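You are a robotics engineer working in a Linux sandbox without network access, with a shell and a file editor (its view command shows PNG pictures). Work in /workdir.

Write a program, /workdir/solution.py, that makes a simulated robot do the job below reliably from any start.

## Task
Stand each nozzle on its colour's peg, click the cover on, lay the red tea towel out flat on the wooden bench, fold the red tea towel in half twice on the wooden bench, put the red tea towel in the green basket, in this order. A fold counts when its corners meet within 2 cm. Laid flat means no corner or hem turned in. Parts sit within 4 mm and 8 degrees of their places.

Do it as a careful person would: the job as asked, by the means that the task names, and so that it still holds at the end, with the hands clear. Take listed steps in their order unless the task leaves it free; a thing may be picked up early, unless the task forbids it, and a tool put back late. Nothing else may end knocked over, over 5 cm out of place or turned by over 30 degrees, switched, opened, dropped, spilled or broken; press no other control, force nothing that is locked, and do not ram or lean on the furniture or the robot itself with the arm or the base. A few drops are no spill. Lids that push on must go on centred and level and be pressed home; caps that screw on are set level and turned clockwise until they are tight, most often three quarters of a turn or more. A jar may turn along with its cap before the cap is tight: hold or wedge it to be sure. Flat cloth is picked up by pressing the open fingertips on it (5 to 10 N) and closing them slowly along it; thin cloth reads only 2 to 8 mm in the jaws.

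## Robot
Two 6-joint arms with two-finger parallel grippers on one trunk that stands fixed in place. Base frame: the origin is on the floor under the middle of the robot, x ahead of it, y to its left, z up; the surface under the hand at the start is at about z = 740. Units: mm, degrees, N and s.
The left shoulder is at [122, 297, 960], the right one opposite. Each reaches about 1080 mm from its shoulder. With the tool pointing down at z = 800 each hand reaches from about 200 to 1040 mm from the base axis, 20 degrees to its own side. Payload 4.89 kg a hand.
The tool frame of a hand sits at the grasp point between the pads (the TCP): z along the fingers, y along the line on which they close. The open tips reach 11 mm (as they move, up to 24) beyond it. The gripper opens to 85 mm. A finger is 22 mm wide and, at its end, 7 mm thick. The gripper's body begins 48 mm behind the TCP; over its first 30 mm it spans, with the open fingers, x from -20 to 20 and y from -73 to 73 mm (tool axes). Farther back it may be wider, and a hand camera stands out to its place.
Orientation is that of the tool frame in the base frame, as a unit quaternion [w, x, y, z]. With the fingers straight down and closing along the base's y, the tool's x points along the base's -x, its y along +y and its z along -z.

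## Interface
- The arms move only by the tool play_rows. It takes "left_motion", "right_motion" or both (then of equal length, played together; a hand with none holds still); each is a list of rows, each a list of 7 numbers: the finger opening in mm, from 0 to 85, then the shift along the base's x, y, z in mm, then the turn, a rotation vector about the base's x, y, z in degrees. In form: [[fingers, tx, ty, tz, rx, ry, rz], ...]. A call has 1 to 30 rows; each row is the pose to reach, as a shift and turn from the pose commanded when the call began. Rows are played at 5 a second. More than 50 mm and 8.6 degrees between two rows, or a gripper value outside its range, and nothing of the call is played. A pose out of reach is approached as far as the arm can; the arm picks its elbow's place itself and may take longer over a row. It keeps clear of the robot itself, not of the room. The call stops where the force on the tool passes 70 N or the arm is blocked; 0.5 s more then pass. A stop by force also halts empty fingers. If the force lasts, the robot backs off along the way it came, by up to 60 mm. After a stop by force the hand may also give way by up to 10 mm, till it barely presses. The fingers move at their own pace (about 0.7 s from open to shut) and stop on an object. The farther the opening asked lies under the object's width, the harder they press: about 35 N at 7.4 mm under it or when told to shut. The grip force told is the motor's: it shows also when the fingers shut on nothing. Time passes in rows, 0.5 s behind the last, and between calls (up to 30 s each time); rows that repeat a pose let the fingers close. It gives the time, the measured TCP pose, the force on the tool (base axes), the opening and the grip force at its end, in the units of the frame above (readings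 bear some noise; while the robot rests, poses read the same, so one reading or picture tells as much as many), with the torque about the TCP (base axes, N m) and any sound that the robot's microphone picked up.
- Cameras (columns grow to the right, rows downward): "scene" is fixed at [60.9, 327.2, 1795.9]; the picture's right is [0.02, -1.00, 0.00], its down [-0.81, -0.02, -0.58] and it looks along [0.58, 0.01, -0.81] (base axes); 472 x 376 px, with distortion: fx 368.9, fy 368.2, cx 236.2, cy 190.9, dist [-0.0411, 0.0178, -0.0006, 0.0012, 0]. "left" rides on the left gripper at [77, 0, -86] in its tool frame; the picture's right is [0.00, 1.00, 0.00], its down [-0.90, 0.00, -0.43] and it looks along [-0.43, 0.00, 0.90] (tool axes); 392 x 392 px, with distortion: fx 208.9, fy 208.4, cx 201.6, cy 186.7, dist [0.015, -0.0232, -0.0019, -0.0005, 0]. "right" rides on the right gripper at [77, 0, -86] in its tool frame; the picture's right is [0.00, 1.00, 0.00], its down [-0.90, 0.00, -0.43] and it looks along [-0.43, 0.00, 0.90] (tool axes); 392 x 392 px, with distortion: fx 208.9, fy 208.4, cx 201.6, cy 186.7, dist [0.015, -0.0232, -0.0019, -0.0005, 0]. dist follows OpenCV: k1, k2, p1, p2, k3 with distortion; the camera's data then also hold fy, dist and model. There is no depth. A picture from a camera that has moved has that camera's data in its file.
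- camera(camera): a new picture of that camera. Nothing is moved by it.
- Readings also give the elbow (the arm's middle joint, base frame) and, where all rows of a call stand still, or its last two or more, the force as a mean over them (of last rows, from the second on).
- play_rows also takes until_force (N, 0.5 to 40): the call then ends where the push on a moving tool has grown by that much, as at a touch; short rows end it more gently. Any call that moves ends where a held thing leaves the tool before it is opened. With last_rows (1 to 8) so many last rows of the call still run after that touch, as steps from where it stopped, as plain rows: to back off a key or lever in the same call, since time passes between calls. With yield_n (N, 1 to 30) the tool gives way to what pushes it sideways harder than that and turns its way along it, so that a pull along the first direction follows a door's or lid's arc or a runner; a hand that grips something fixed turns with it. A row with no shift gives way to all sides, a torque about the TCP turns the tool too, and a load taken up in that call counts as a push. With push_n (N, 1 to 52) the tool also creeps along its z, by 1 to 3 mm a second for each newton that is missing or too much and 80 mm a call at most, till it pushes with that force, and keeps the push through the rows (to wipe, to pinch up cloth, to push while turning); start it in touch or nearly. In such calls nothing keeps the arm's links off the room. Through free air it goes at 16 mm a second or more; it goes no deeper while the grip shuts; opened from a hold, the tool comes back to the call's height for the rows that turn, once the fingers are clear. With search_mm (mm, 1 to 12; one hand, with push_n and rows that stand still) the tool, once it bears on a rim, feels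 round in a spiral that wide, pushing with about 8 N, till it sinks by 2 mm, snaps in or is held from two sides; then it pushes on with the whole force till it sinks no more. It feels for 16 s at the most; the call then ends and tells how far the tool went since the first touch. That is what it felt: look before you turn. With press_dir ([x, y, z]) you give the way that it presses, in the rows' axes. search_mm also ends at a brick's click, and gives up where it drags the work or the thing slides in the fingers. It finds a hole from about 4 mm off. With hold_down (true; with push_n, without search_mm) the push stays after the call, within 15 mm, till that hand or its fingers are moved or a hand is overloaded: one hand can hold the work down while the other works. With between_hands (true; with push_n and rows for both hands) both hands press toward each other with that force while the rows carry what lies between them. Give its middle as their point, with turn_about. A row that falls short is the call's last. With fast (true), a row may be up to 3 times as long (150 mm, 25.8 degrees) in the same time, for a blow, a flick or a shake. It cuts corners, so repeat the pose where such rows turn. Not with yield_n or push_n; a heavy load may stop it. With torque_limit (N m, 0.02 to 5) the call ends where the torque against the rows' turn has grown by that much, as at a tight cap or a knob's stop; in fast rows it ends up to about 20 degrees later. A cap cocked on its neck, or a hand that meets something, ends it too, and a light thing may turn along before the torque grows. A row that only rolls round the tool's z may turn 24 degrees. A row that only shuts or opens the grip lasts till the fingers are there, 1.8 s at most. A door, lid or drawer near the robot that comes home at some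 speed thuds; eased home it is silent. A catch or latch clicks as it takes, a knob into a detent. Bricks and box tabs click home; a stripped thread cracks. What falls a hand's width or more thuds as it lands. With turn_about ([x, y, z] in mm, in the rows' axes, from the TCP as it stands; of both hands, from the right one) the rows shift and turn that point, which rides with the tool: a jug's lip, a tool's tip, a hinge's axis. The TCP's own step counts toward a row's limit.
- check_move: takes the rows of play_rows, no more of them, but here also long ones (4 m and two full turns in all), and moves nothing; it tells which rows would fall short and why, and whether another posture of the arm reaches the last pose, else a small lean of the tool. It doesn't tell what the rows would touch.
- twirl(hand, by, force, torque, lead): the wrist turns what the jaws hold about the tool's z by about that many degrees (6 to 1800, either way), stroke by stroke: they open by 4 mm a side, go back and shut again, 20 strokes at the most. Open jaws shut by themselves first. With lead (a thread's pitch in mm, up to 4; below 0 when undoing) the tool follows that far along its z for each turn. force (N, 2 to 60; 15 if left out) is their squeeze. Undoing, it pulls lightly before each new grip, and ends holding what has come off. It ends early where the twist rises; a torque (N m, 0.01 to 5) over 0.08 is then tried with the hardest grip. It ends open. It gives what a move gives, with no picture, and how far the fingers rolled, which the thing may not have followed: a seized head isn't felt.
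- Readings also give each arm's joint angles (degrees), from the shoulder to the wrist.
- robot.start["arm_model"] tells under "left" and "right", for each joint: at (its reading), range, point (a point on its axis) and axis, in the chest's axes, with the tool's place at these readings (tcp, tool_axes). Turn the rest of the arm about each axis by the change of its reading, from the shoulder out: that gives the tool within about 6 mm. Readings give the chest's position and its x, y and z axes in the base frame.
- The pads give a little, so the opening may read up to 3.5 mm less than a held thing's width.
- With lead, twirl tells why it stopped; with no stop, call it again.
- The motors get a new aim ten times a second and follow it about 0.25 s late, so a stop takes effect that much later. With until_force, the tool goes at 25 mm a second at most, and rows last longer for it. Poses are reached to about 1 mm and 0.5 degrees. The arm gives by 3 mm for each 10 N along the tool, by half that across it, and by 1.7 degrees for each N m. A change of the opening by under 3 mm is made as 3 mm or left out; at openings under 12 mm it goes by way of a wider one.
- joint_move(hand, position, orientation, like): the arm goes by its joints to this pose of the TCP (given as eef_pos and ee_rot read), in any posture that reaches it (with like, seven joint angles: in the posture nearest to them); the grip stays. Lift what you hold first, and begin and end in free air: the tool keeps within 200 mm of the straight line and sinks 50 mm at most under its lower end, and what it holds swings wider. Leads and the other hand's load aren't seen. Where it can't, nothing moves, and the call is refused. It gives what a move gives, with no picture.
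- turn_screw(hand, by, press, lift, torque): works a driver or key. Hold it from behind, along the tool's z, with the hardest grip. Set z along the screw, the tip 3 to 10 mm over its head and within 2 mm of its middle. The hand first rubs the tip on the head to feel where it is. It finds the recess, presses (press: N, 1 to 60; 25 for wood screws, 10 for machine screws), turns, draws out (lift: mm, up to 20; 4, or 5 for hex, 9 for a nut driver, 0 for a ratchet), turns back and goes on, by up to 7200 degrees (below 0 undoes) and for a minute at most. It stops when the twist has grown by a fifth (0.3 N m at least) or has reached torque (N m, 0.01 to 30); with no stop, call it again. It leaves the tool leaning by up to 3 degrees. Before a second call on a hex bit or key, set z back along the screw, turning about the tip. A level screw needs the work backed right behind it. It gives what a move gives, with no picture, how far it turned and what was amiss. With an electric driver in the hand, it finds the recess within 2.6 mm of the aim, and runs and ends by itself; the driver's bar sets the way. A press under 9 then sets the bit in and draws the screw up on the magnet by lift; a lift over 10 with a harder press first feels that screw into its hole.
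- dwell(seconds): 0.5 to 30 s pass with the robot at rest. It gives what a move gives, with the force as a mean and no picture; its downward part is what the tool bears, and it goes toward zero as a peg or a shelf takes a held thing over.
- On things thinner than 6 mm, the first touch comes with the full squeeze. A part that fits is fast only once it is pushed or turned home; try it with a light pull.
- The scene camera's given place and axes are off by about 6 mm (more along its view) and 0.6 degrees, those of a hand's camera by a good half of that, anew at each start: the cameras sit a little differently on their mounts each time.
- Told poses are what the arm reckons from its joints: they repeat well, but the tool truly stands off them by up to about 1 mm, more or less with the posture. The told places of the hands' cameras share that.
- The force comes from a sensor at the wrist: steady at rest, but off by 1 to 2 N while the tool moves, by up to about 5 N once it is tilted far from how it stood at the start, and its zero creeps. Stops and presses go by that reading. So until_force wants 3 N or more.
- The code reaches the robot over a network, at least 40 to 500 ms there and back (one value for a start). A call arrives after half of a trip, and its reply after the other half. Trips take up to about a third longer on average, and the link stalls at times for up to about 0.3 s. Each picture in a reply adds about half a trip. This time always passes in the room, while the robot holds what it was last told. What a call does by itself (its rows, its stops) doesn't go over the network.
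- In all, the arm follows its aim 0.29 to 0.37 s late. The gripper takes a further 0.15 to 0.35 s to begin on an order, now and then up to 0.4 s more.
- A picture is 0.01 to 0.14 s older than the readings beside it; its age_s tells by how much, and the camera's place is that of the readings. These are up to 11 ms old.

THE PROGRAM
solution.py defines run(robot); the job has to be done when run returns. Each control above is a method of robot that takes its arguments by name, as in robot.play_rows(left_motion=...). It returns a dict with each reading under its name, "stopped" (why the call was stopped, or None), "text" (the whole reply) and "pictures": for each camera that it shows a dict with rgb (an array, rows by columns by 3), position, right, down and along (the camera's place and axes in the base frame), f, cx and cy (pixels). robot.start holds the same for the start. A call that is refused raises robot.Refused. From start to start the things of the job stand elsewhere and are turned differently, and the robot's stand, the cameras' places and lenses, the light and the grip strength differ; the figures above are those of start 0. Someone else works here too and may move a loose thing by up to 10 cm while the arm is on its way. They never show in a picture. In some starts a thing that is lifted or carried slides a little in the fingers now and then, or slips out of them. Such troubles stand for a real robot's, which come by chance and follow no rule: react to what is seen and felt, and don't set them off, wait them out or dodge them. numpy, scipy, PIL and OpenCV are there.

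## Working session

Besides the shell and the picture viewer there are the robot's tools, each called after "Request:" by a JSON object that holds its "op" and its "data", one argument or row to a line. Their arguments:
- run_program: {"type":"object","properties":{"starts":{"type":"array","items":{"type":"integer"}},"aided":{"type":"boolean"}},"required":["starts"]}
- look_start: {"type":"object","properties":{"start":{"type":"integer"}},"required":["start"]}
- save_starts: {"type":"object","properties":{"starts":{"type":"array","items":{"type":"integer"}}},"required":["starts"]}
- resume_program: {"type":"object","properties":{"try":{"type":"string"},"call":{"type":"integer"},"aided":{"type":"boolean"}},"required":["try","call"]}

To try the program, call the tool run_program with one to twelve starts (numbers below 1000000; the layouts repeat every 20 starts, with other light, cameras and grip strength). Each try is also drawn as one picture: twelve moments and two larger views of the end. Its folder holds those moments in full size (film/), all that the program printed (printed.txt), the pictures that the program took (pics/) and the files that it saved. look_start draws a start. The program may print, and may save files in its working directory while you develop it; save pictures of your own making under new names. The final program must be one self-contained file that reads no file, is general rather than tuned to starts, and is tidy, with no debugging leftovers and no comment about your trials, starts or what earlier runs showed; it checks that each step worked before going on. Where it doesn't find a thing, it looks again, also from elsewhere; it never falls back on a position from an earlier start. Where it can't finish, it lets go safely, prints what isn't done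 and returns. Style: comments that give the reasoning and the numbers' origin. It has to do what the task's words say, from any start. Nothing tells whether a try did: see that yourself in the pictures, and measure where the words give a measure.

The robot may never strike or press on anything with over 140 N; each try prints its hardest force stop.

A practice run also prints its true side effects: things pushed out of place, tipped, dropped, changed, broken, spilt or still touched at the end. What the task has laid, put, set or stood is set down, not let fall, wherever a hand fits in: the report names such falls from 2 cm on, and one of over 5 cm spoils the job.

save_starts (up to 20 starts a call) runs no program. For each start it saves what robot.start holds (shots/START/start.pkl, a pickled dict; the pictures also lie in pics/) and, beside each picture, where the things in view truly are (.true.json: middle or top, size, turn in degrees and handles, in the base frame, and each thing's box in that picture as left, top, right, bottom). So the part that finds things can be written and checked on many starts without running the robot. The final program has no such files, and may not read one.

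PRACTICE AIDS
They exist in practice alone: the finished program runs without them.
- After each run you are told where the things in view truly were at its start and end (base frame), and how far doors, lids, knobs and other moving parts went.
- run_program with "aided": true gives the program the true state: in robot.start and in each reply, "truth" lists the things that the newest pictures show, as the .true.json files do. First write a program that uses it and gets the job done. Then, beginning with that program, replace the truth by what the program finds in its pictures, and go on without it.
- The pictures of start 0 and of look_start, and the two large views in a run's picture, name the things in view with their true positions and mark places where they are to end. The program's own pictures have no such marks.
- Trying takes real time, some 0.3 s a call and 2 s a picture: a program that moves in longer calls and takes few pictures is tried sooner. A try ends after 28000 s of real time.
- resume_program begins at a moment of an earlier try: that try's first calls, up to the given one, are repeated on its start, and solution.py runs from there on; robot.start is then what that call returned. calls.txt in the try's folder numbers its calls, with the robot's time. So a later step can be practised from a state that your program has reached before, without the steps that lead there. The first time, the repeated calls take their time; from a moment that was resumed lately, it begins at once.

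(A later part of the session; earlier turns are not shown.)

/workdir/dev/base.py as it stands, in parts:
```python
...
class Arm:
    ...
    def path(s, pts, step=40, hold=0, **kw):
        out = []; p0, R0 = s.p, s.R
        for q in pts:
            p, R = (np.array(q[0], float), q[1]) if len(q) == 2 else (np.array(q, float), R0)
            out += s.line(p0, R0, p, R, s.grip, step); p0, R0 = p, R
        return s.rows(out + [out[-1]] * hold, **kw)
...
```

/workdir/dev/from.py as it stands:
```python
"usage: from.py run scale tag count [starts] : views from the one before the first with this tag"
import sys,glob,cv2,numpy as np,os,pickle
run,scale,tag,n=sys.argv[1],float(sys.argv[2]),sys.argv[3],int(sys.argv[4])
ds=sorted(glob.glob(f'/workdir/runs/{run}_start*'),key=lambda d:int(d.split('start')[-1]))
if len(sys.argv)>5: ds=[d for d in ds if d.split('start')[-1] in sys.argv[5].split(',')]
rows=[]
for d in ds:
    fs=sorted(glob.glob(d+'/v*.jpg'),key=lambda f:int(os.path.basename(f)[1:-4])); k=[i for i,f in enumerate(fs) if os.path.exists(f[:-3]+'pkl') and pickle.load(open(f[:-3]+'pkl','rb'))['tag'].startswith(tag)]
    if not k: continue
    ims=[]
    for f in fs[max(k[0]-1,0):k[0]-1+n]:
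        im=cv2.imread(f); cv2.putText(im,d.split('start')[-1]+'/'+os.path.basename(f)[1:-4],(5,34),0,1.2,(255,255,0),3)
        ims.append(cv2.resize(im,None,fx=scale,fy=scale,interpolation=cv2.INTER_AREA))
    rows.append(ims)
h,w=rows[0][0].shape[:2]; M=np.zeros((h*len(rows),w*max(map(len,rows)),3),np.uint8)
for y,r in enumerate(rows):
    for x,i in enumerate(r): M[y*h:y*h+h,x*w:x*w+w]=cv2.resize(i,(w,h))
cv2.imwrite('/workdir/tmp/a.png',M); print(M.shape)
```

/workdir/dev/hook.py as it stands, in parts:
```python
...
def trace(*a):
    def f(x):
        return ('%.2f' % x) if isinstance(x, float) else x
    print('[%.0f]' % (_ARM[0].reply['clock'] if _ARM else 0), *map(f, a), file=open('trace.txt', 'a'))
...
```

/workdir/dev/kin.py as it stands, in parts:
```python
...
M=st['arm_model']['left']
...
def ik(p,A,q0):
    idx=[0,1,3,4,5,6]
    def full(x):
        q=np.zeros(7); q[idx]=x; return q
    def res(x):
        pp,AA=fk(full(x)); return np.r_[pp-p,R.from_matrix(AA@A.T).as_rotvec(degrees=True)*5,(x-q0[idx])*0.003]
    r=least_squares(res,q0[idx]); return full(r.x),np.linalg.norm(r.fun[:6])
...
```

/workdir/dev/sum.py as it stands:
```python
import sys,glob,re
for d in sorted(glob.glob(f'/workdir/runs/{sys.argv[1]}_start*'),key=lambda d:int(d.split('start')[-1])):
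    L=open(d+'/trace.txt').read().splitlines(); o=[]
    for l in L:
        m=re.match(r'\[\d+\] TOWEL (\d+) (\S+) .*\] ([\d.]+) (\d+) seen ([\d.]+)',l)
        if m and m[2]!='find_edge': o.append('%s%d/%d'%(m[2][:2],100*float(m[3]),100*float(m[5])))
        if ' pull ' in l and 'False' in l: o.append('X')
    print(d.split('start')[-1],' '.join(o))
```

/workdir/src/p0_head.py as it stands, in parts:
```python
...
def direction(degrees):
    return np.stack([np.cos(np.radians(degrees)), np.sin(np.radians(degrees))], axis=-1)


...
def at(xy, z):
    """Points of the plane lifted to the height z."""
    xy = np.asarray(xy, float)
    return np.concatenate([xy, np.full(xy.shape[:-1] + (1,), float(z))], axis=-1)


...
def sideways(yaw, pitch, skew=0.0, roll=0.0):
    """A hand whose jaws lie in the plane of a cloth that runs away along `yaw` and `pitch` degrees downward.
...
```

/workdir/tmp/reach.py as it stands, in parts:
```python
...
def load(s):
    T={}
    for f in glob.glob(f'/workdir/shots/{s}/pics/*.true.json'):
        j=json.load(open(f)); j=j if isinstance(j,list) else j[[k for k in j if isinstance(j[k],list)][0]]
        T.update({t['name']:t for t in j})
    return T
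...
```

Request:
{"op": "run_program", "data": {
  "starts": [0,1,2,5,9,11,13,19],
  "aided": true
}}

```text
start 0: the program ran to its end; ended at 290 s after 115 calls; force stops 0; side effects: none; picture: runs/039_start0/film.png
truly, at the start (base frame, mm): red piping nozzle middle [477.0, 197.0, 766.0], turned -135.0 degrees; orange piping nozzle middle [368.0, 222.0, 766.0], turned -135.0 degrees; yellow piping nozzle middle [544.0, 130.0, 766.0], turned -135.0 degrees; green piping nozzle middle [410.0, 264.0, 766.0], turned -135.0 degrees; blue piping nozzle middle [502.0, 88.0, 766.0], turned -135.0 degrees; purple piping nozzle middle [435.0, 155.0, 766.0], turned -135.0 degrees; case cover middle [504.0, 334.0, 784.0], turned -135.0 degrees; red tea towel middle [741.0, 460.0, 759.0], its own corners [[838.0, 461.0, 741.0], [822.0, 387.0, 741.0], [622.0, 502.0, 741.0], [749.0, 606.0, 741.0]], 26% lying open; wooden bench top [890.0, 327.0, 740.0], turned -135.0 degrees; towel basket top [979.0, 673.0, 744.0], turned -162.0 degrees; nozzle leaflet middle [830.0, -63.0, 873.0], turned -139.0 degrees; nozzle tray middle [511.0, 231.0, 746.0], turned -135.0 degrees; nozzle case middle [614.0, 224.0, 765.0], turned -135.0 degrees
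truly, at the end (base frame, mm): red piping nozzle middle [477.0, 197.0, 766.0], turned -135.0 degrees; orange piping nozzle middle [368.0, 222.0, 766.0], turned -135.0 degrees; yellow piping nozzle middle [544.0, 130.0, 766.0], turned -135.0 degrees; green piping nozzle middle [410.0, 264.0, 766.0], turned -135.0 degrees; blue piping nozzle middle [502.0, 88.0, 766.0], turned -135.0 degrees; purple piping nozzle middle [435.0, 155.0, 766.0], turned -135.0 degrees; case cover middle [504.0, 334.0, 784.0], turned -135.0 degrees; red tea towel middle [962.0, 675.0, 752.0], its own corners [[860.0, 748.0, 745.0], [862.0, 751.0, 746.0], [862.0, 743.0, 749.0], [873.0, 740.0, 756.0]], 22% lying open; wooden bench top [890.0, 327.0, 740.0], turned -135.0 degrees; towel basket top [979.0, 673.0, 744.0], turned -162.0 degrees; green basket middle [979.0, 673.0, 760.0], turned -162.0 degrees
truly, parts that move: door lever turns from 0 (shut) to 40 (open) degrees: -0 at the start, -0 to -0 on the way, -0 at the end

start 1: the program crashed; ended at 309 s after 136 calls; force stops 0; side effects: none; picture: runs/039_start1/film.png
truly, at the start (base frame, mm): red piping nozzle middle [548.0, 127.0, 766.0], turned -135.0 degrees; orange piping nozzle middle [438.0, 151.0, 766.0], turned -135.0 degrees; yellow piping nozzle middle [615.0, 59.0, 766.0], turned -135.0 degrees; green piping nozzle middle [481.0, 194.0, 766.0], turned -135.0 degrees; blue piping nozzle middle [573.0, 17.0, 766.0], turned -135.0 degrees; purple piping nozzle middle [506.0, 84.0, 766.0], turned -135.0 degrees; case cover middle [575.0, 264.0, 784.0], turned -135.0 degrees; red tea towel middle [812.0, 389.0, 759.0], its own corners [[909.0, 390.0, 741.0], [893.0, 317.0, 741.0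], [693.0, 431.0, 741.0], [820.0, 535.0, 741.0]], 26% lying open; wooden bench top [960.0, 256.0, 740.0], turned -135.0 degrees; towel basket top [1059.0, 611.0, 744.0], turned -147.0 degrees; nozzle case middle [685.0, 153.0, 765.0], turned -135.0 degrees; nozzle tray middle [582.0, 161.0, 746.0], turned -135.0 degrees
truly, at the end (base frame, mm): red piping nozzle middle [548.0, 127.0, 766.0], turned -135.0 degrees; orange piping nozzle middle [438.0, 151.0, 766.0], turned -135.0 degrees; yellow piping nozzle middle [615.0, 59.0, 766.0], turned -135.0 degrees; green piping nozzle middle [481.0, 194.0, 766.0], turned -135.0 degrees; blue piping nozzle middle [573.0, 17.0, 766.0], turned -135.0 degrees; purple piping nozzle middle [506.0, 84.0, 766.0], turned -135.0 degrees; case cover middle [575.0, 264.0, 784.0], turned -135.0 degrees; red tea towel middle [766.0, 384.0, 747.0], its own corners [[973.0, 441.0, 767.0], [928.0, 192.0, 741.0], [564.0, 423.0, 747.0], [548.0, 421.0, 768.0]], 61% lying open; wooden bench top [960.0, 256.0, 740.0], turned -135.0 degrees; towel basket top [1059.0, 611.0, 744.0], turned -147.0 degrees; nozzle tray middle [582.0, 161.0, 746.0], turned -135.0 degrees; nozzle case middle [685.0, 153.0, 765.0], turned -135.0 degrees
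Traceback (most recent call last):
  File "solution.py", line 1332, in run
    finish(bench, fold_twice(bench, towel), pushed)
                  ~~~~~~~~~~^^^^^^^^^^^^^^
  File "solution.py", line 1209, in fold_twice
    depth = start[1] - hold[1]
            ~~~~~^^^
TypeError: 'NoneType' object is not subscriptable

start 2: the program ran to its end; ended at 333 s after 134 calls; force stops 0; side effects: none; picture: runs/039_start2/film.png
truly, at the start (base frame, mm): red piping nozzle middle [477.0, 339.0, 766.0], turned -135.0 degrees; orange piping nozzle middle [368.0, 363.0, 766.0], turned -135.0 degrees; yellow piping nozzle middle [544.0, 272.0, 766.0], turned -135.0 degrees; green piping nozzle middle [410.0, 406.0, 766.0], turned -135.0 degrees; blue piping nozzle middle [502.0, 229.0, 766.0], turned -135.0 degrees; purple piping nozzle middle [435.0, 296.0, 766.0], turned -135.0 degrees; case cover middle [504.0, 476.0, 784.0], turned -135.0 degrees; red tea towel middle [741.0, 601.0, 759.0], its own corners [[838.0, 602.0, 741.0], [822.0, 529.0, 741.0], [622.0, 643.0, 741.0], [749.0, 747.0, 741.0]], 26% lying open; wooden bench top [890.0, 468.0, 740.0], turned -135.0 degrees; towel basket top [915.0, 792.0, 744.0], turned -145.0 degrees; nozzle tray middle [511.0, 373.0, 746.0], turned -135.0 degrees; nozzle case middle [614.0, 366.0, 765.0], turned -135.0 degrees; nozzle leaflet middle [868.0, 74.0, 873.0], turned -138.0 degrees
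truly, at the end (base frame, mm): red piping nozzle middle [477.0, 339.0, 766.0], turned -135.0 degrees; orange piping nozzle middle [368.0, 363.0, 766.0], turned -135.0 degrees; yellow piping nozzle middle [544.0, 272.0, 766.0], turned -135.0 degrees; green piping nozzle middle [410.0, 406.0, 766.0], turned -135.0 degrees; blue piping nozzle middle [502.0, 229.0, 766.0], turned -135.0 degrees; purple piping nozzle middle [435.0, 296.0, 766.0], turned -135.0 degrees; case cover middle [504.0, 476.0, 784.0], turned -135.0 degrees; red tea towel middle [905.0, 788.0, 749.0], its own corners [[811.0, 830.0, 745.0], [783.0, 818.0, 746.0], [783.0, 820.0, 753.0], [826.0, 858.0, 756.0]], 25% lying open; wooden bench top [890.0, 468.0, 740.0], turned -135.0 degrees; towel basket top [916.0, 792.0, 744.0], turned -145.0 degrees; green basket middle [916.0, 792.0, 760.0], turned -145.0 degrees

start 5: the program crashed; ended at 179 s after 79 calls; force stops 0; side effects: none; picture: runs/039_start5/film.png
truly, at the start (base frame, mm): red piping nozzle middle [513.0, 91.0, 766.0], turned -135.0 degrees; orange piping nozzle middle [403.0, 116.0, 766.0], turned -135.0 degrees; yellow piping nozzle middle [580.0, 24.0, 766.0], turned -135.0 degrees; green piping nozzle middle [445.0, 158.0, 766.0], turned -135.0 degrees; blue piping nozzle middle [537.0, -18.0, 766.0], turned -135.0 degrees; purple piping nozzle middle [470.0, 49.0, 766.0], turned -135.0 degrees; case cover middle [540.0, 228.0, 784.0], turned -135.0 degrees; red tea towel middle [777.0, 354.0, 759.0], its own corners [[874.0, 355.0, 741.0], [857.0, 281.0, 741.0], [657.0, 396.0, 741.0], [785.0, 500.0, 741.0]], 26% lying open; wooden bench top [925.0, 221.0, 740.0], turned -135.0 degrees; towel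 basket top [989.0, 544.0, 744.0], turned -133.0 degrees; nozzle case middle [650.0, 118.0, 765.0], turned -135.0 degrees; nozzle tray middle [547.0, 125.0, 746.0], turned -135.0 degrees; nozzle leaflet middle [896.0, -212.0, 873.0], turned -135.0 degrees
truly, at the end (base frame, mm): red piping nozzle middle [513.0, 91.0, 766.0], turned -135.0 degrees; orange piping nozzle middle [403.0, 116.0, 766.0], turned -135.0 degrees; yellow piping nozzle middle [580.0, 24.0, 766.0], turned -135.0 degrees; green piping nozzle middle [445.0, 158.0, 766.0], turned -135.0 degrees; blue piping nozzle middle [537.0, -18.0, 766.0], turned -135.0 degrees; purple piping nozzle middle [470.0, 49.0, 766.0], turned -135.0 degrees; case cover middle [540.0, 228.0, 784.0], turned -135.0 degrees; red tea towel middle [727.0, 337.0, 745.0], its own corners [[930.0, 411.0, 741.0], [862.0, 131.0, 741.0], [514.0, 387.0, 739.0], [514.0, 391.0, 755.0]], 60% lying open; wooden bench top [925.0, 221.0, 740.0], turned -135.0 degrees; towel basket top [989.0, 544.0, 744.0], turned -133.0 degrees; nozzle tray middle [547.0, 125.0, 746.0], turned -135.0 degrees; nozzle case middle [650.0, 118.0, 765.0], turned -135.0 degrees
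Traceback (most recent call last):
  File "solution.py", line 1332, in run
    finish(bench, fold_twice(bench, towel), pushed)
                  ~~~~~~~~~~^^^^^^^^^^^^^^
  File "solution.py", line 1209, in fold_twice
    depth = start[1] - hold[1]
            ~~~~~^^^
TypeError: 'NoneType' object is not subscriptable

start 9: the program ran to its end; ended at 276 s after 115 calls; force stops 0; side effects: none; picture: runs/039_start9/film.png
truly, at the start (base frame, mm): red piping nozzle middle [477.0, 197.0, 766.0], turned -135.0 degrees; orange piping nozzle middle [368.0, 222.0, 766.0], turned -135.0 degrees; yellow piping nozzle middle [544.0, 130.0, 766.0], turned -135.0 degrees; green piping nozzle middle [410.0, 264.0, 766.0], turned -135.0 degrees; blue piping nozzle middle [502.0, 88.0, 766.0], turned -135.0 degrees; purple piping nozzle middle [435.0, 155.0, 766.0], turned -135.0 degrees; case cover middle [504.0, 334.0, 784.0], turned -135.0 degrees; red tea towel middle [741.0, 460.0, 759.0], its own corners [[838.0, 461.0, 741.0], [822.0, 387.0, 741.0], [622.0, 502.0, 741.0], [749.0, 606.0, 741.0]], 26% lying open; wooden bench top [890.0, 327.0, 740.0], turned -135.0 degrees; towel basket top [987.0, 697.0, 744.0], turned -111.0 degrees; nozzle leaflet middle [840.0, -81.0, 873.0], turned -138.0 degrees; nozzle case middle [614.0, 224.0, 765.0], turned -135.0 degrees; nozzle tray middle [511.0, 231.0, 746.0], turned -135.0 degrees
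truly, at the end (base frame, mm): red piping nozzle middle [477.0, 197.0, 766.0], turned -135.0 degrees; orange piping nozzle middle [368.0, 222.0, 766.0], turned -135.0 degrees; yellow piping nozzle middle [544.0, 130.0, 766.0], turned -135.0 degrees; green piping nozzle middle [410.0, 264.0, 766.0], turned -135.0 degrees; blue piping nozzle middle [502.0, 88.0, 766.0], turned -135.0 degrees; purple piping nozzle middle [435.0, 155.0, 766.0], turned -135.0 degrees; case cover middle [504.0, 334.0, 784.0], turned -135.0 degrees; red tea towel middle [976.0, 689.0, 749.0], its own corners [[869.0, 696.0, 745.0], [854.0, 651.0, 745.0], [852.0, 654.0, 748.0], [874.0, 704.0, 758.0]], 26% lying open; wooden bench top [890.0, 327.0, 740.0], turned -135.0 degrees; towel basket top [987.0, 697.0, 744.0], turned -111.0 degrees

start 11: the program ran to its end; ended at 297 s after 122 calls; force stops 0; side effects: none; picture: runs/039_start11/film.png
truly, at the start (base frame, mm): red piping nozzle middle [583.0, 233.0, 766.0], turned -135.0 degrees; orange piping nozzle middle [474.0, 257.0, 766.0], turned -135.0 degrees; yellow piping nozzle middle [651.0, 165.0, 766.0], turned -135.0 degrees; green piping nozzle middle [516.0, 300.0, 766.0], turned -135.0 degrees; blue piping nozzle middle [608.0, 123.0, 766.0], turned -135.0 degrees; purple piping nozzle middle [541.0, 190.0, 766.0], turned -135.0 degrees; case cover middle [610.0, 370.0, 784.0], turned -135.0 degrees; red tea towel middle [846.0, 495.0, 759.0], its own corners [[944.0, 497.0, 741.0], [928.0, 422.0, 741.0], [731.0, 543.0, 741.0], [847.0, 643.0, 741.0]], 26% lying open; wooden bench top [996.0, 362.0, 740.0], turned -135.0 degrees; towel basket top [1039.0, 665.0, 744.0], turned -111.0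 degrees; nozzle tray middle [617.0, 267.0, 746.0], turned -135.0 degrees; nozzle case middle [721.0, 260.0, 765.0], turned -135.0 degrees
truly, at the end (base frame, mm): red piping nozzle middle [583.0, 233.0, 766.0], turned -135.0 degrees; orange piping nozzle middle [474.0, 257.0, 766.0], turned -135.0 degrees; yellow piping nozzle middle [651.0, 165.0, 766.0], turned -135.0 degrees; green piping nozzle middle [516.0, 300.0, 766.0], turned -135.0 degrees; blue piping nozzle middle [608.0, 123.0, 766.0], turned -135.0 degrees; purple piping nozzle middle [541.0, 190.0, 766.0], turned -135.0 degrees; case cover middle [610.0, 370.0, 784.0], turned -135.0 degrees; red tea towel middle [1030.0, 653.0, 750.0], its own corners [[903.0, 624.0, 745.0], [905.0, 630.0, 747.0], [909.0, 630.0, 748.0], [916.0, 622.0, 760.0]], 26% lying open; wooden bench top [996.0, 362.0, 740.0], turned -135.0 degrees; towel basket top [1039.0, 664.0, 744.0], turned -111.0 degrees; green basket middle [1039.0, 664.0, 760.0], turned -111.0 degrees

start 13: the program ran to its end; ended at 292 s after 115 calls; force stops 0; side effects: none; picture: runs/039_start13/film.png
truly, at the start (base frame, mm): red piping nozzle middle [513.0, 303.0, 766.0], turned -135.0 degrees; orange piping nozzle middle [403.0, 328.0, 766.0], turned -135.0 degrees; yellow piping nozzle middle [580.0, 236.0, 766.0], turned -135.0 degrees; green piping nozzle middle [445.0, 371.0, 766.0], turned -135.0 degrees; blue piping nozzle middle [537.0, 194.0, 766.0], turned -135.0 degrees; purple piping nozzle middle [470.0, 261.0, 766.0], turned -135.0 degrees; case cover middle [540.0, 441.0, 784.0], turned -135.0 degrees; red tea towel middle [777.0, 566.0, 759.0], its own corners [[874.0, 567.0, 741.0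], [857.0, 493.0, 741.0], [657.0, 608.0, 741.0], [785.0, 712.0, 741.0]], 26% lying open; wooden bench top [925.0, 433.0, 740.0], turned -135.0 degrees; towel basket top [1006.0, 792.0, 744.0], turned -139.0 degrees; nozzle leaflet middle [853.0, 34.0, 873.0], turned -138.0 degrees; nozzle tray middle [547.0, 337.0, 746.0], turned -135.0 degrees; nozzle case middle [650.0, 330.0, 765.0], turned -135.0 degrees
truly, at the end (base frame, mm): red piping nozzle middle [513.0, 303.0, 766.0], turned -135.0 degrees; orange piping nozzle middle [403.0, 328.0, 766.0], turned -135.0 degrees; yellow piping nozzle middle [580.0, 236.0, 766.0], turned -135.0 degrees; green piping nozzle middle [445.0, 371.0, 766.0], turned -135.0 degrees; blue piping nozzle middle [537.0, 194.0, 766.0], turned -135.0 degrees; purple piping nozzle middle [470.0, 261.0, 766.0], turned -135.0 degrees; case cover middle [540.0, 441.0, 784.0], turned -135.0 degrees; red tea towel middle [993.0, 787.0, 750.0], its own corners [[903.0, 815.0, 745.0], [877.0, 818.0, 747.0], [872.0, 811.0, 754.0], [900.0, 853.0, 753.0]], 24% lying open; wooden bench top [925.0, 433.0, 740.0], turned -135.0 degrees; towel basket top [1006.0, 792.0, 744.0], turned -139.0 degrees; green basket middle [1006.0, 792.0, 760.0], turned -139.0 degrees

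start 19: the program ran to its end; ended at 423 s after 177 calls; force stops 0; side effects: none; picture: runs/039_start19/film.png
truly, at the start (base frame, mm): red piping nozzle middle [548.0, 127.0, 766.0], turned -135.0 degrees; orange piping nozzle middle [438.0, 151.0, 766.0], turned -135.0 degrees; yellow piping nozzle middle [615.0, 59.0, 766.0], turned -135.0 degrees; green piping nozzle middle [481.0, 194.0, 766.0], turned -135.0 degrees; blue piping nozzle middle [573.0, 17.0, 766.0], turned -135.0 degrees; purple piping nozzle middle [506.0, 84.0, 766.0], turned -135.0 degrees; case cover middle [575.0, 264.0, 784.0], turned -135.0 degrees; red tea towel middle [812.0, 389.0, 759.0], its own corners [[909.0, 390.0, 741.0], [893.0, 317.0, 741.0], [693.0, 431.0, 741.0], [820.0, 535.0, 741.0]], 26% lying open; wooden bench top [960.0, 256.0, 740.0], turned -135.0 degrees; towel basket top [970.0, 573.0, 744.0], turned -129.0 degrees; nozzle leaflet middle [905.0, -156.0, 873.0], turned -140.0 degrees; nozzle tray middle [582.0, 161.0, 746.0], turned -135.0 degrees; nozzle case middle [685.0, 153.0, 765.0], turned -135.0 degrees
truly, at the end (base frame, mm): red piping nozzle middle [548.0, 127.0, 766.0], turned -135.0 degrees; orange piping nozzle middle [438.0, 151.0, 766.0], turned -135.0 degrees; yellow piping nozzle middle [615.0, 59.0, 766.0], turned -135.0 degrees; green piping nozzle middle [481.0, 194.0, 766.0], turned -135.0 degrees; blue piping nozzle middle [573.0, 17.0, 766.0], turned -135.0 degrees; purple piping nozzle middle [506.0, 84.0, 766.0], turned -135.0 degrees; case cover middle [575.0, 264.0, 784.0], turned -135.0 degrees; red tea towel middle [956.0, 570.0, 749.0], its own corners [[826.0, 575.0, 745.0], [828.0, 562.0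, 747.0], [831.0, 569.0, 753.0], [845.0, 557.0, 760.0]], 26% lying open; wooden bench top [960.0, 256.0, 740.0], turned -135.0 degrees; towel basket top [970.0, 573.0, 744.0], turned -130.0 degrees; green basket middle [970.0, 573.0, 760.0], turned -130.0 degrees
```

```bash
cd /workdir; cat > dev/ft.sh <<'E'
# usage: ft.sh run : the folding part of each trace, tersely
for d in $(ls -d /workdir/runs/$1_start* | sort -t t -k3 -n); do echo "== ${d##*/}"; grep -E "TOWEL|hem|cone|front|free|laid|SPREAD|SHORT|SCENE" $d/trace.txt | awk '/ front /&&!f{f=1;print p} {p=$0} f' | sed -e 's/seen.*//' -e 's/^\[[0-9]*\] //' -e 's/, /,/g' -e 's/  */ /g' | grep -vE "${2:-^$}" | cut -c1-${3:-150}; done
E
python3 dev/sum.py 039; sh dev/ft.sh 039 "TOWEL [0-9]+ (finish|fold_t)|SCENE down|SPREAD slid"
```

```text
0 __26/24 la26/24 sp50/47 sp42/38 sp76/75 sp96/96 sm98/99 ov98/98 do61/60 do62/61 fo25/23 fo23/21 fi23/21 dr22/21 ov22/21
1 __26/23 la26/23 sp50/46 sp45/41 sp80/78 sp96/96 sm97/97 sm97/97 sp79/77 sp56/53 sp82/78 sp99/98 sm99/100 sm99/99 ov98/98 ov97/95 ov95/94 do57/56 do61/59 do61/61
2 __26/25 la26/24 sp48/45 sp42/39 sp76/74 sp92/92 sm94/95 sm98/99 ov98/98 ov98/96 do59/57 do62/61 fo27/26 fo24/25 fi24/25 ov24/25
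5 __26/24 la26/25 sp51/48 sp42/39 sp72/70 sp95/96 sm98/100 ov97/98 do60/58 do60/60
9 __26/24 la26/24 sp46/44 sp44/41 sp74/71 sp99/96 sm99/100 ov98/101 ov99/99 do62/60 do63/63 fo28/24 fo25/24 fi25/25 ov24/25
11 __26/22 la26/24 sp43/40 sp45/42 sp74/71 sp96/94 sm98/98 ov98/98 do63/62 do64/62 fo28/26 fo26/25 fi26/25 ov26/25
13 __26/12 la26/25 sp48/46 sp46/44 sp78/77 sp99/99 sm99/100 ov99/99 do61/60 do62/63 fo26/24 fo23/23 fi23/23 dr23/23 ov23/23
19 __26/25 la26/24 sp48/46 sp46/43 sp76/73 sp94/94 sm97/97 sm97/97 sp80/78 X sp79/77 sp59/56 sp59/56 sp89/87 sm98/98 sm99/99 ov99/100 ov99/98 do62/61 do64/63 fo30/28 fo26/25 fi26/25 dr27/25 ov26/25
== 039_start0
TOWEL 7 overhang [[145,415],[-146,410],[-148,-19],[143,-12]] [1,1,-8,-10] 0.98 9 
front [-143.5 -20.4 143.6 -14.1] [429.3 430.2]
hem 123.60 2.10 [1.4 3.1 2.5]
TOWEL 8 doubled_h [[142,268],[-113,395],[-172,-12],[-149,-35]] [1,1,-28,9] 0.61 29 
cone [-114.9 393.8] [ 8.4 56.7] [-126.5 -40.2] 4.44
TOWEL 9 doubled_h [[145,274],[-105,419],[-177,-9],[-160,-8]] [1,1,-2,11] 0.62 31 
cone [-110.1 416.9] [ 9. 56.6] [-126.7 -16.9] 2.89
hem -124.05 2.80 [1.9 2. 6.1]
free end [-108.1 0. ] [ 0.3 57.3] 118.80 9.28
SPREAD folded 13 25 [[-112,14,1],[-111,15,3],[-112,15,13],[-101,20,23]] 0.23 50
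TOWEL 13 draw_in [[-105,33],[-105,34],[-106,34],[-96,41]] [1,3,12,23] 0.22 50 
TOWEL 14 overhang [[-110,-22],[-108,-22],[-110,-25],[-100,-17]] [-6,-2,7,13] 0.22 41 
front [-107.5 -24.3 3.5 -24. ] [212.3 210. ]
hem -55.50 4.90 [ 2.2 -0.6 11.7]
SCENE over [[259,278,248],[258,282,256],[259,280,261],[265,295,264]]
laid 20 True 4.50 [0.8 1.1 1.8] [0.2 0.5 1.2] [-38.7,67.8,0.0,43.5,116.3,54.9,-0.3]
SPREAD END 16 19 [[-34,-139,5],[-30,-140,6],[-36,-134,9],[-30,-124,16]] 0.22 47
== 039_start1
TOWEL 16 overhang [[148,406],[-143,398],[-144,-20],[148,-14]] [1,1,-25,-22] 0.95 5 
front [-144.5 -31. 148.5 -16. ] [430. 422.]
hem 128.50 9.90 [-1.9 -1.5 0.8]
TOWEL 17 doubled_h [[142,247],[-75,382],[-143,-19],[-149,-55]] [27,1,-28,-12] 0.58 39 
cone [-98.5 378.4] [12.3 56. ] [-140.1 -53.7] 28.87
TOWEL 18 doubled_h [[146,271],[-67,407],[-149,-15],[-146,-38]] [27,1,-3,35] 0.61 35 
cone [-95.2 403.9] [ 9.9 56.4] [-118.5 -29.6] 14.08
TOWEL 19 doubled_h [[147,277],[-64,416],[-151,-5],[-163,-15]] [27,1,6,29] 0.61 33 
cone [-94.2 412.4] [ 9.9 56.4] [-117.7 -21. ] 4.61
SHORT take_hem None [-32.3 32. 0.4] [-58.5,55.8,0.0,142.6,187.9,15.2,-13.7] _elbow: [-52.0,-445.0,1369.1] left joints allow a turn about the tool's z 
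hem -114.06 0.00 [-1.2 -1.7 0.4]
== 039_start2
TOWEL 9 overhang [[150,411],[-142,404],[-144,-24],[147,-16]] [1,1,-10,-13] 0.98 9 
front [-144.5 -27.2 147.5 -14.3] [430.2 423.3]
hem 127.47 1.70 [-2.7 -3.1 2.3]
TOWEL 10 doubled_h [[142,249],[-108,392],[-165,-13],[-102,-33]] [1,1,-30,-33] 0.59 32 
cone [-112.4 388.9] [ 8.5 56.7] [-125.2 -45. ] 5.34
TOWEL 11 doubled_h [[146,267],[-99,419],[-171,-11],[-112,-26]] [1,1,1,-7] 0.62 32 
cone [-107.6 416.1] [ 8.8 56.6] [-122.8 -17.7] 2.26
hem -120.06 4.10 [-1.5 -3.1 5.9]
free end [-115.7 0. ] [ 0.9 57.3] 134.16 8.67
SPREAD folded 63 64 [[-86,23,1],[-114,14,2],[-110,6,13],[-52,6,16]] 0.24 37
TOWEL 15 overhang [[-86,-2],[-115,-12],[-110,-20],[-52,-20]] [1,1,10,12] 0.24 30 
front [-113.5 -24. 16.5 -22.5] [217. 215.5]
hem -61.50 4.80 [-3. -4.2 9.5]
SCENE over [[269,248,232],[202,275,247],[207,277,267],[264,277,254]]
laid 10 True 4.80 [-1.1 -1.7 0.1] [-1. 0. 0.2] [-47.3,63.8,0.0,50.1,113.1,54.8,3.4]
SPREAD END 59 60 [[-45,-101,5],[-73,-113,6],[-71,-114,13],[-14,-110,16]] 0.25 29
== 039_start5
TOWEL 7 overhang [[153,414],[-139,412],[-143,-14],[146,-13]] [1,1,-10,-11] 0.97 14 
front [-145.5 -18.2 141.4 -18.4] [430.4 431.3]
hem 121.40 1.90 [ 1.4 0.4 -0.5]
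TOWEL 8 doubled_h [[141,265],[-109,400],[-162,-15],[-154,-33]] [1,1,-20,2] 0.60 29 
cone [-114.1 399.4] [ 7.5 56.8] [-118.6 -34.7] 3.33
TOWEL 9 doubled_h [[144,268],[-103,418],[-168,-9],[-165,-12]] [1,1,-1,15] 0.60 30 
cone [-109.7 416.2] [ 8.2 56.7] [-119.9 -17.8] 1.84
SHORT take_hem None [-36.1 36.4 0.1] [-62.0,51.3,0.0,148.9,171.2,17.4,-32.5] lbow: [-55.0,-420.0,1369.1] left joints allow a turn about the tool's z o
hem -117.36 0.00 [ 0.9 0.8 -2.8]
== 039_start9
TOWEL 8 overhang [[139,417],[-149,413],[-145,-18],[148,-12]] [2,1,-9,-9] 0.99 6 
front [-144.3 -19.3 146.8 -16.7] [430.1 433. ]
hem 126.82 1.50 [0.9 1.1 1. ]
TOWEL 9 doubled_h [[137,277],[-124,403],[-162,-15],[-111,-30]] [2,1,-22,-20] 0.62 32 
cone [-132.4 398.9] [ 4.6 57.1] [-115.2 -34.9] 3.42
TOWEL 10 doubled_h [[138,289],[-120,421],[-167,-10],[-116,-21]] [2,1,-2,3] 0.63 33 
cone [-130.5 417.1] [ 5.1 57.1] [-117.2 -16.8] 1.37
hem -115.72 3.60 [1.8 0.1 5. ]
free end [-128.8 0. ] [ 2.9 57.2] 136.96 10.76
SPREAD folded 54 57 [[-78,18,1],[-126,17,1],[-124,12,3],[-73,11,18]] 0.25 24
TOWEL 14 overhang [[-69,-14],[-116,-19],[-114,-24],[-62,-22]] [-1,-3,-1,15] 0.24 23 
front [-117.8 -24. 10.3 -25.6] [210.3 215.4]
hem -65.79 6.40 [ 2.5 -1.2 11.7]
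SCENE over [[401,281,250],[356,297,254],[360,296,267],[406,271,257]]
laid 0 True 6.00 [ 0.8 0.1 -0.2] [0.1 0.3 0. ] [-36.4,57.3,0.0,70.5,147.2,57.8,51.1]
SPREAD END 57 58 [[-84,-84,5],[-127,-63,5],[-126,-66,8],[-75,-86,18]] 0.26 30
== 039_start11
TOWEL 7 overhang [[141,418],[-147,410],[-139,-19],[150,-14]] [2,1,-10,-3] 0.98 7 
front [-139.4 -19.2 147.8 -16.9] [427. 434.1]
hem 127.83 2.00 [0.6 1.9 1.3]
TOWEL 8 doubled_h [[141,280],[-123,401],[-154,-23],[-135,-41]] [2,1,-15,12] 0.63 28 
cone [-131.7 397.2] [ 3.7 57.2] [-107.9 -36.3] 3.39
TOWEL 9 doubled_h [[142,291],[-119,418],[-159,-13],[-144,-22]] [2,1,-1,22] 0.64 29 
cone [-129.1 414.3] [ 4.2 57.1] [-108.5 -19.3] 0.35
hem -107.14 4.00 [-4. 4. 0.3]
free end [-130.9 0. ] [ 3.9 57.2] 137.16 18.33
SPREAD folded 12 18 [[-132,16,2],[-126,17,3],[-122,15,3],[-131,23,16]] 0.26 35
TOWEL 13 overhang [[-122,-25],[-115,-24],[-113,-27],[-121,-20]] [-6,-2,-2,12] 0.26 28 
front [-123.6 -22.8 21.3 -26.7] [210.1 211.6]
hem -71.59 4.80 [-4.5 2. 4.2]
SCENE over [[258,302,252],[265,305,260],[268,303,263],[271,317,271]]
laid 30 True 4.00 [ 0.6 -0.3 -0.9] [ 0.6 0.7 -0.4] [-23.4,60.5,0.0,69.6,168.3,90.2,68.4]
SPREAD END 14 20 [[-123,-71,5],[-117,-74,7],[-115,-71,8],[-115,-61,20]] 0.26 29
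== 039_start13
TOWEL 7 overhang [[151,418],[-141,413],[-145,-13],[147,-11]] [1,1,-9,-11] 0.99 7 
front [-145.5 -21.4 141.5 -14.6] [433.5 429.6]
hem 121.47 1.60 [-2.2 -0.7 -1.6]
TOWEL 8 doubled_h [[147,264],[-107,400],[-164,-13],[-135,-37]] [1,1,-24,-19] 0.61 32 
cone [-111.5 397.9] [ 8.4 56.7] [-123.3 -36.1] 4.82
TOWEL 9 doubled_h [[149,275],[-102,419],[-170,-9],[-145,-28]] [1,1,1,18] 0.62 32 
cone [-107.6 417. ] [ 8.8 56.6] [-122.3 -16.9] 2.51
hem -119.73 3.20 [-2.3 -2.3 6.8]
free end [-122.6 0. ] [ 5.3 57.1] 127.54 13.59
SPREAD folded 49 49 [[-100,37,1],[-113,16,2],[-123,11,6],[-76,-1,13]] 0.23 29
TOWEL 13 draw_in [[-87,49],[-95,27],[-105,21],[-56,15]] [1,2,5,12] 0.23 29 
TOWEL 14 overhang [[-94,4],[-102,-17],[-112,-22],[-63,-32]] [1,-3,-2,8] 0.23 28 
front [-113.6 -25.9 17.4 -35.5] [219.1 211.5]
hem -61.61 7.60 [ 0.3 -1. 6.2]
SCENE over [[350,264,216],[296,293,251],[287,291,259],[337,283,257]]
laid 30 True 4.30 [ 0.2 -0.4 -0.4] [ 0.1 -0.2 1. ] [-40.6,65.7,0.0,55.8,151.0,64.4,30.2]
SPREAD END 50 50 [[-58,-88,5],[-75,-108,7],[-83,-107,14],[-34,-117,13]] 0.24 33
== 039_start19
TOWEL 16 overhang [[137,411],[-154,406],[-147,-24],[145,-14]] [1,1,-6,-11] 0.99 7 
front [-145.5 -18.1 146.7 -24.2] [423.9 433.4]
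hem 126.68 2.70 [-2.4 0.7 0.9]
TOWEL 17 doubled_h [[134,277],[-128,398],[-168,-18],[-158,-26]] [1,1,-24,9] 0.62 28 
cone [-131.6 395.5] [ 5. 57.1] [-117.6 -38.4] 3.01
TOWEL 18 doubled_h [[136,291],[-123,421],[-173,-11],[-165,-2]] [1,1,4,15] 0.64 29 
cone [-129.2 417.6] [ 5.5 57. ] [-118.7 -16.4] -2.72
hem -117.17 3.50 [-1.1 -1.8 5. ]
free end [-134.8 0. ] [ 4.1 57.2] 144.48 9.00
SPREAD folded 18 27 [[-125,7,1],[-134,17,4],[-126,10,14],[-127,25,21]] 0.26 41
TOWEL 22 draw_in [[-119,25],[-130,35],[-120,28],[-122,44]] [1,4,13,21] 0.27 41 
TOWEL 23 overhang [[-113,-22],[-125,-16],[-112,-27],[-116,-10]] [-8,2,6,16] 0.26 31 
front [-115.4 -28.3 24.6 -20.1] [213.1 211.2]
hem -63.42 4.90 [-3.8 -1.3 8.7]
SCENE over [[225,255,237],[207,273,253],[219,269,268],[219,285,266]]
laid 0 True 4.30 [-0.7 -0.6 0.8] [0.1 0.3 0.5] [-32.4,54.7,0.0,72.9,137.1,54.2,34.2]
SPREAD END 26 30 [[-99,-105,5],[-107,-94,7],[-100,-97,13],[-99,-78,20]] 0.26 30
```

```bash
cd /workdir && python3 dev/from.py 039 0.42 doubled_h 7 0,9,11,13,19; grep -h SHORT runs/039_start5/trace.txt
```

```text
(1135, 1883, 3)
[169] SHORT take_hem None [-36.1  36.4   0.1] [-62.0, 51.3, 0.0, 148.9, 171.2, 17.4, -32.5] lbow: [-55.0, -420.0, 1369.1] left joints allow a turn about the tool's z of: [140.0, -200.0] chest position: [-0.1, -0.0, 960.0] chest axes: [[1.0, 0.0, 0.0], [0.0, 1.0, -0.0001], [0.0, 0.0001, 1.0]]
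```

View /workdir/tmp/a.png

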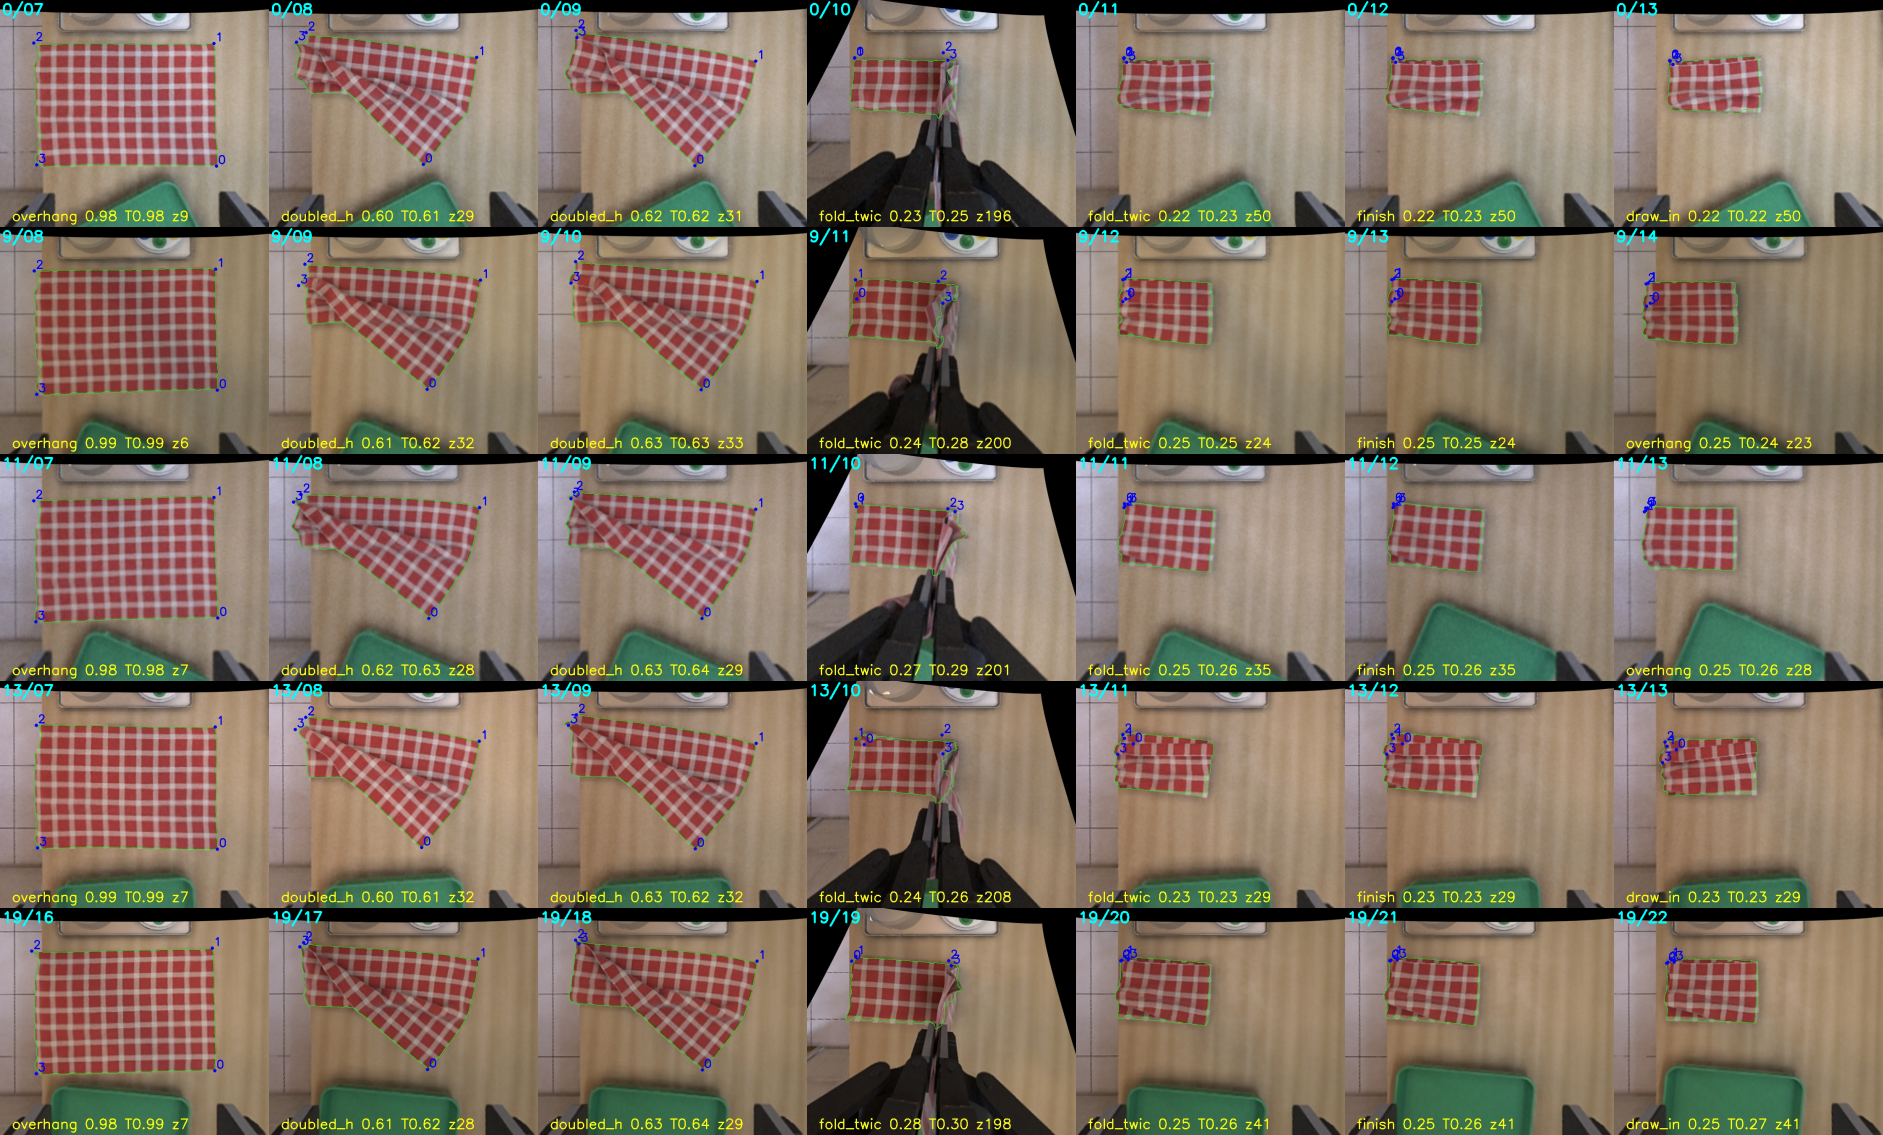

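```bash
cd /workdir && cat > tmp/k1.py <<'E'
import sys; sys.path.insert(0,'/workdir/dev')
from kin import *
np.set_printoptions(precision=0,suppress=True,linewidth=200)
print(M['range'])
exec(open('/workdir/src/p0_head.py').read())
import glob
def zone_of(run):
    d=[pickle.load(open(f,'rb')) for f in sorted(glob.glob(f'/workdir/runs/{run}/v*.pkl'))]; return [x for x in d if 'zone' in x][-1]['zone']
o,inw,tray=zone_of('039_start5'); ax=direction(np.array([inw+90,inw])); print('base in zone',(np.array([60,420])-o)@ax.T)
def tips(spot,h,p,skew=0,roll=0):
    A=sideways(inw,p,skew,roll); return at(o+np.array(spot)@ax,740+h)-24*A[:,2],A
for a in (-150,-117,-60,0):
  for skew,p in ((8,15),(0,15),(-10,15),(20,15),(0,25),(20,25)):
    q=np.array([-65,41.5,0,132.9,122.8,25,-54.5]); out=[]
    for b in (-70,-45,-25,-3):
        for _ in range(3): q,e=ik(*tips((a,b),0,p,skew),q)
        out.append(q[[3,4,5]].round().astype(int).tolist())
    print(a,skew,p,out)
E
python3 tmp/k1.py
```

```text
[[-170.0, 170.0], [-95.0, 112.0], [0.0, 0.0], [2.0, 164.0], [-66.0, 273.0], [-170.0, 170.0], [-175.0, 175.0]]
base in zone [-465. -353.]
-150 8 15 [[153, 159, 21], [153, 177, 17], [152, 196, 16], [149, 217, 15]]
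-150 0 15 [[147, 136, 25], [147, 146, 21], [147, 157, 19], [147, 172, 17]]
-150 -10 15 [[138, 118, 31], [138, 123, 27], [138, 128, 25], [138, 134, 22]]
-150 20 15 [[159, 218, 15], [153, 246, 14], [147, 262, 16], [143, 271, 20]]
-150 0 25 [[150, 156, 30], [150, 167, 28], [149, 176, 26], [148, 186, 25]]
-150 20 25 [[160, 237, 23], [155, 250, 25], [152, 257, 27], [149, 261, 30]]
-117 8 15 [[149, 159, 19], [148, 177, 16], [147, 194, 15], [144, 212, 15]]
-117 0 15 [[142, 134, 23], [142, 144, 20], [143, 155, 18], [142, 168, 16]]
-117 -10 15 [[133, 115, 29], [133, 120, 26], [133, 124, 24], [133, 131, 21]]
-117 20 15 [[153, 222, 14], [147, 245, 15], [143, 256, 17], [139, 264, 20]]
-117 0 25 [[145, 154, 29], [145, 163, 27], [145, 172, 26], [143, 181, 25]]
-117 20 25 [[155, 231, 24], [151, 243, 25], [148, 249, 27], [145, 253, 30]]
-60 8 15 [[141, 159, 17], [140, 176, 16], [139, 190, 15], [136, 205, 15]]
-60 0 15 [[134, 132, 21], [134, 141, 19], [134, 151, 17], [134, 163, 16]]
-60 -10 15 [[124, 110, 28], [125, 115, 25], [125, 119, 23], [125, 125, 21]]
-60 20 15 [[143, 224, 14], [139, 240, 16], [136, 248, 18], [133, 253, 21]]
-60 0 25 [[137, 150, 28], [137, 158, 27], [136, 165, 26], [135, 173, 25]]
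-60 20 25 [[146, 223, 24], [143, 232, 26], [141, 237, 28], [138, 241, 30]]
0 8 15 [[132, 159, 16], [131, 174, 15], [130, 186, 15], [127, 198, 15]]
0 0 15 [[125, 129, 20], [125, 138, 18], [125, 146, 17], [125, 157, 16]]
0 -10 15 [[114, 105, 26], [115, 109, 24], [115, 113, 22], [115, 119, 21]]
0 20 15 [[133, 222, 15], [130, 233, 17], [127, 239, 19], [125, 243, 22]]
0 0 25 [[128, 146, 27], [127, 153, 26], [127, 159, 26], [126, 166, 25]]
0 20 25 [[137, 216, 25], [135, 223, 27], [133, 227, 29], [131, 230, 31]]
```

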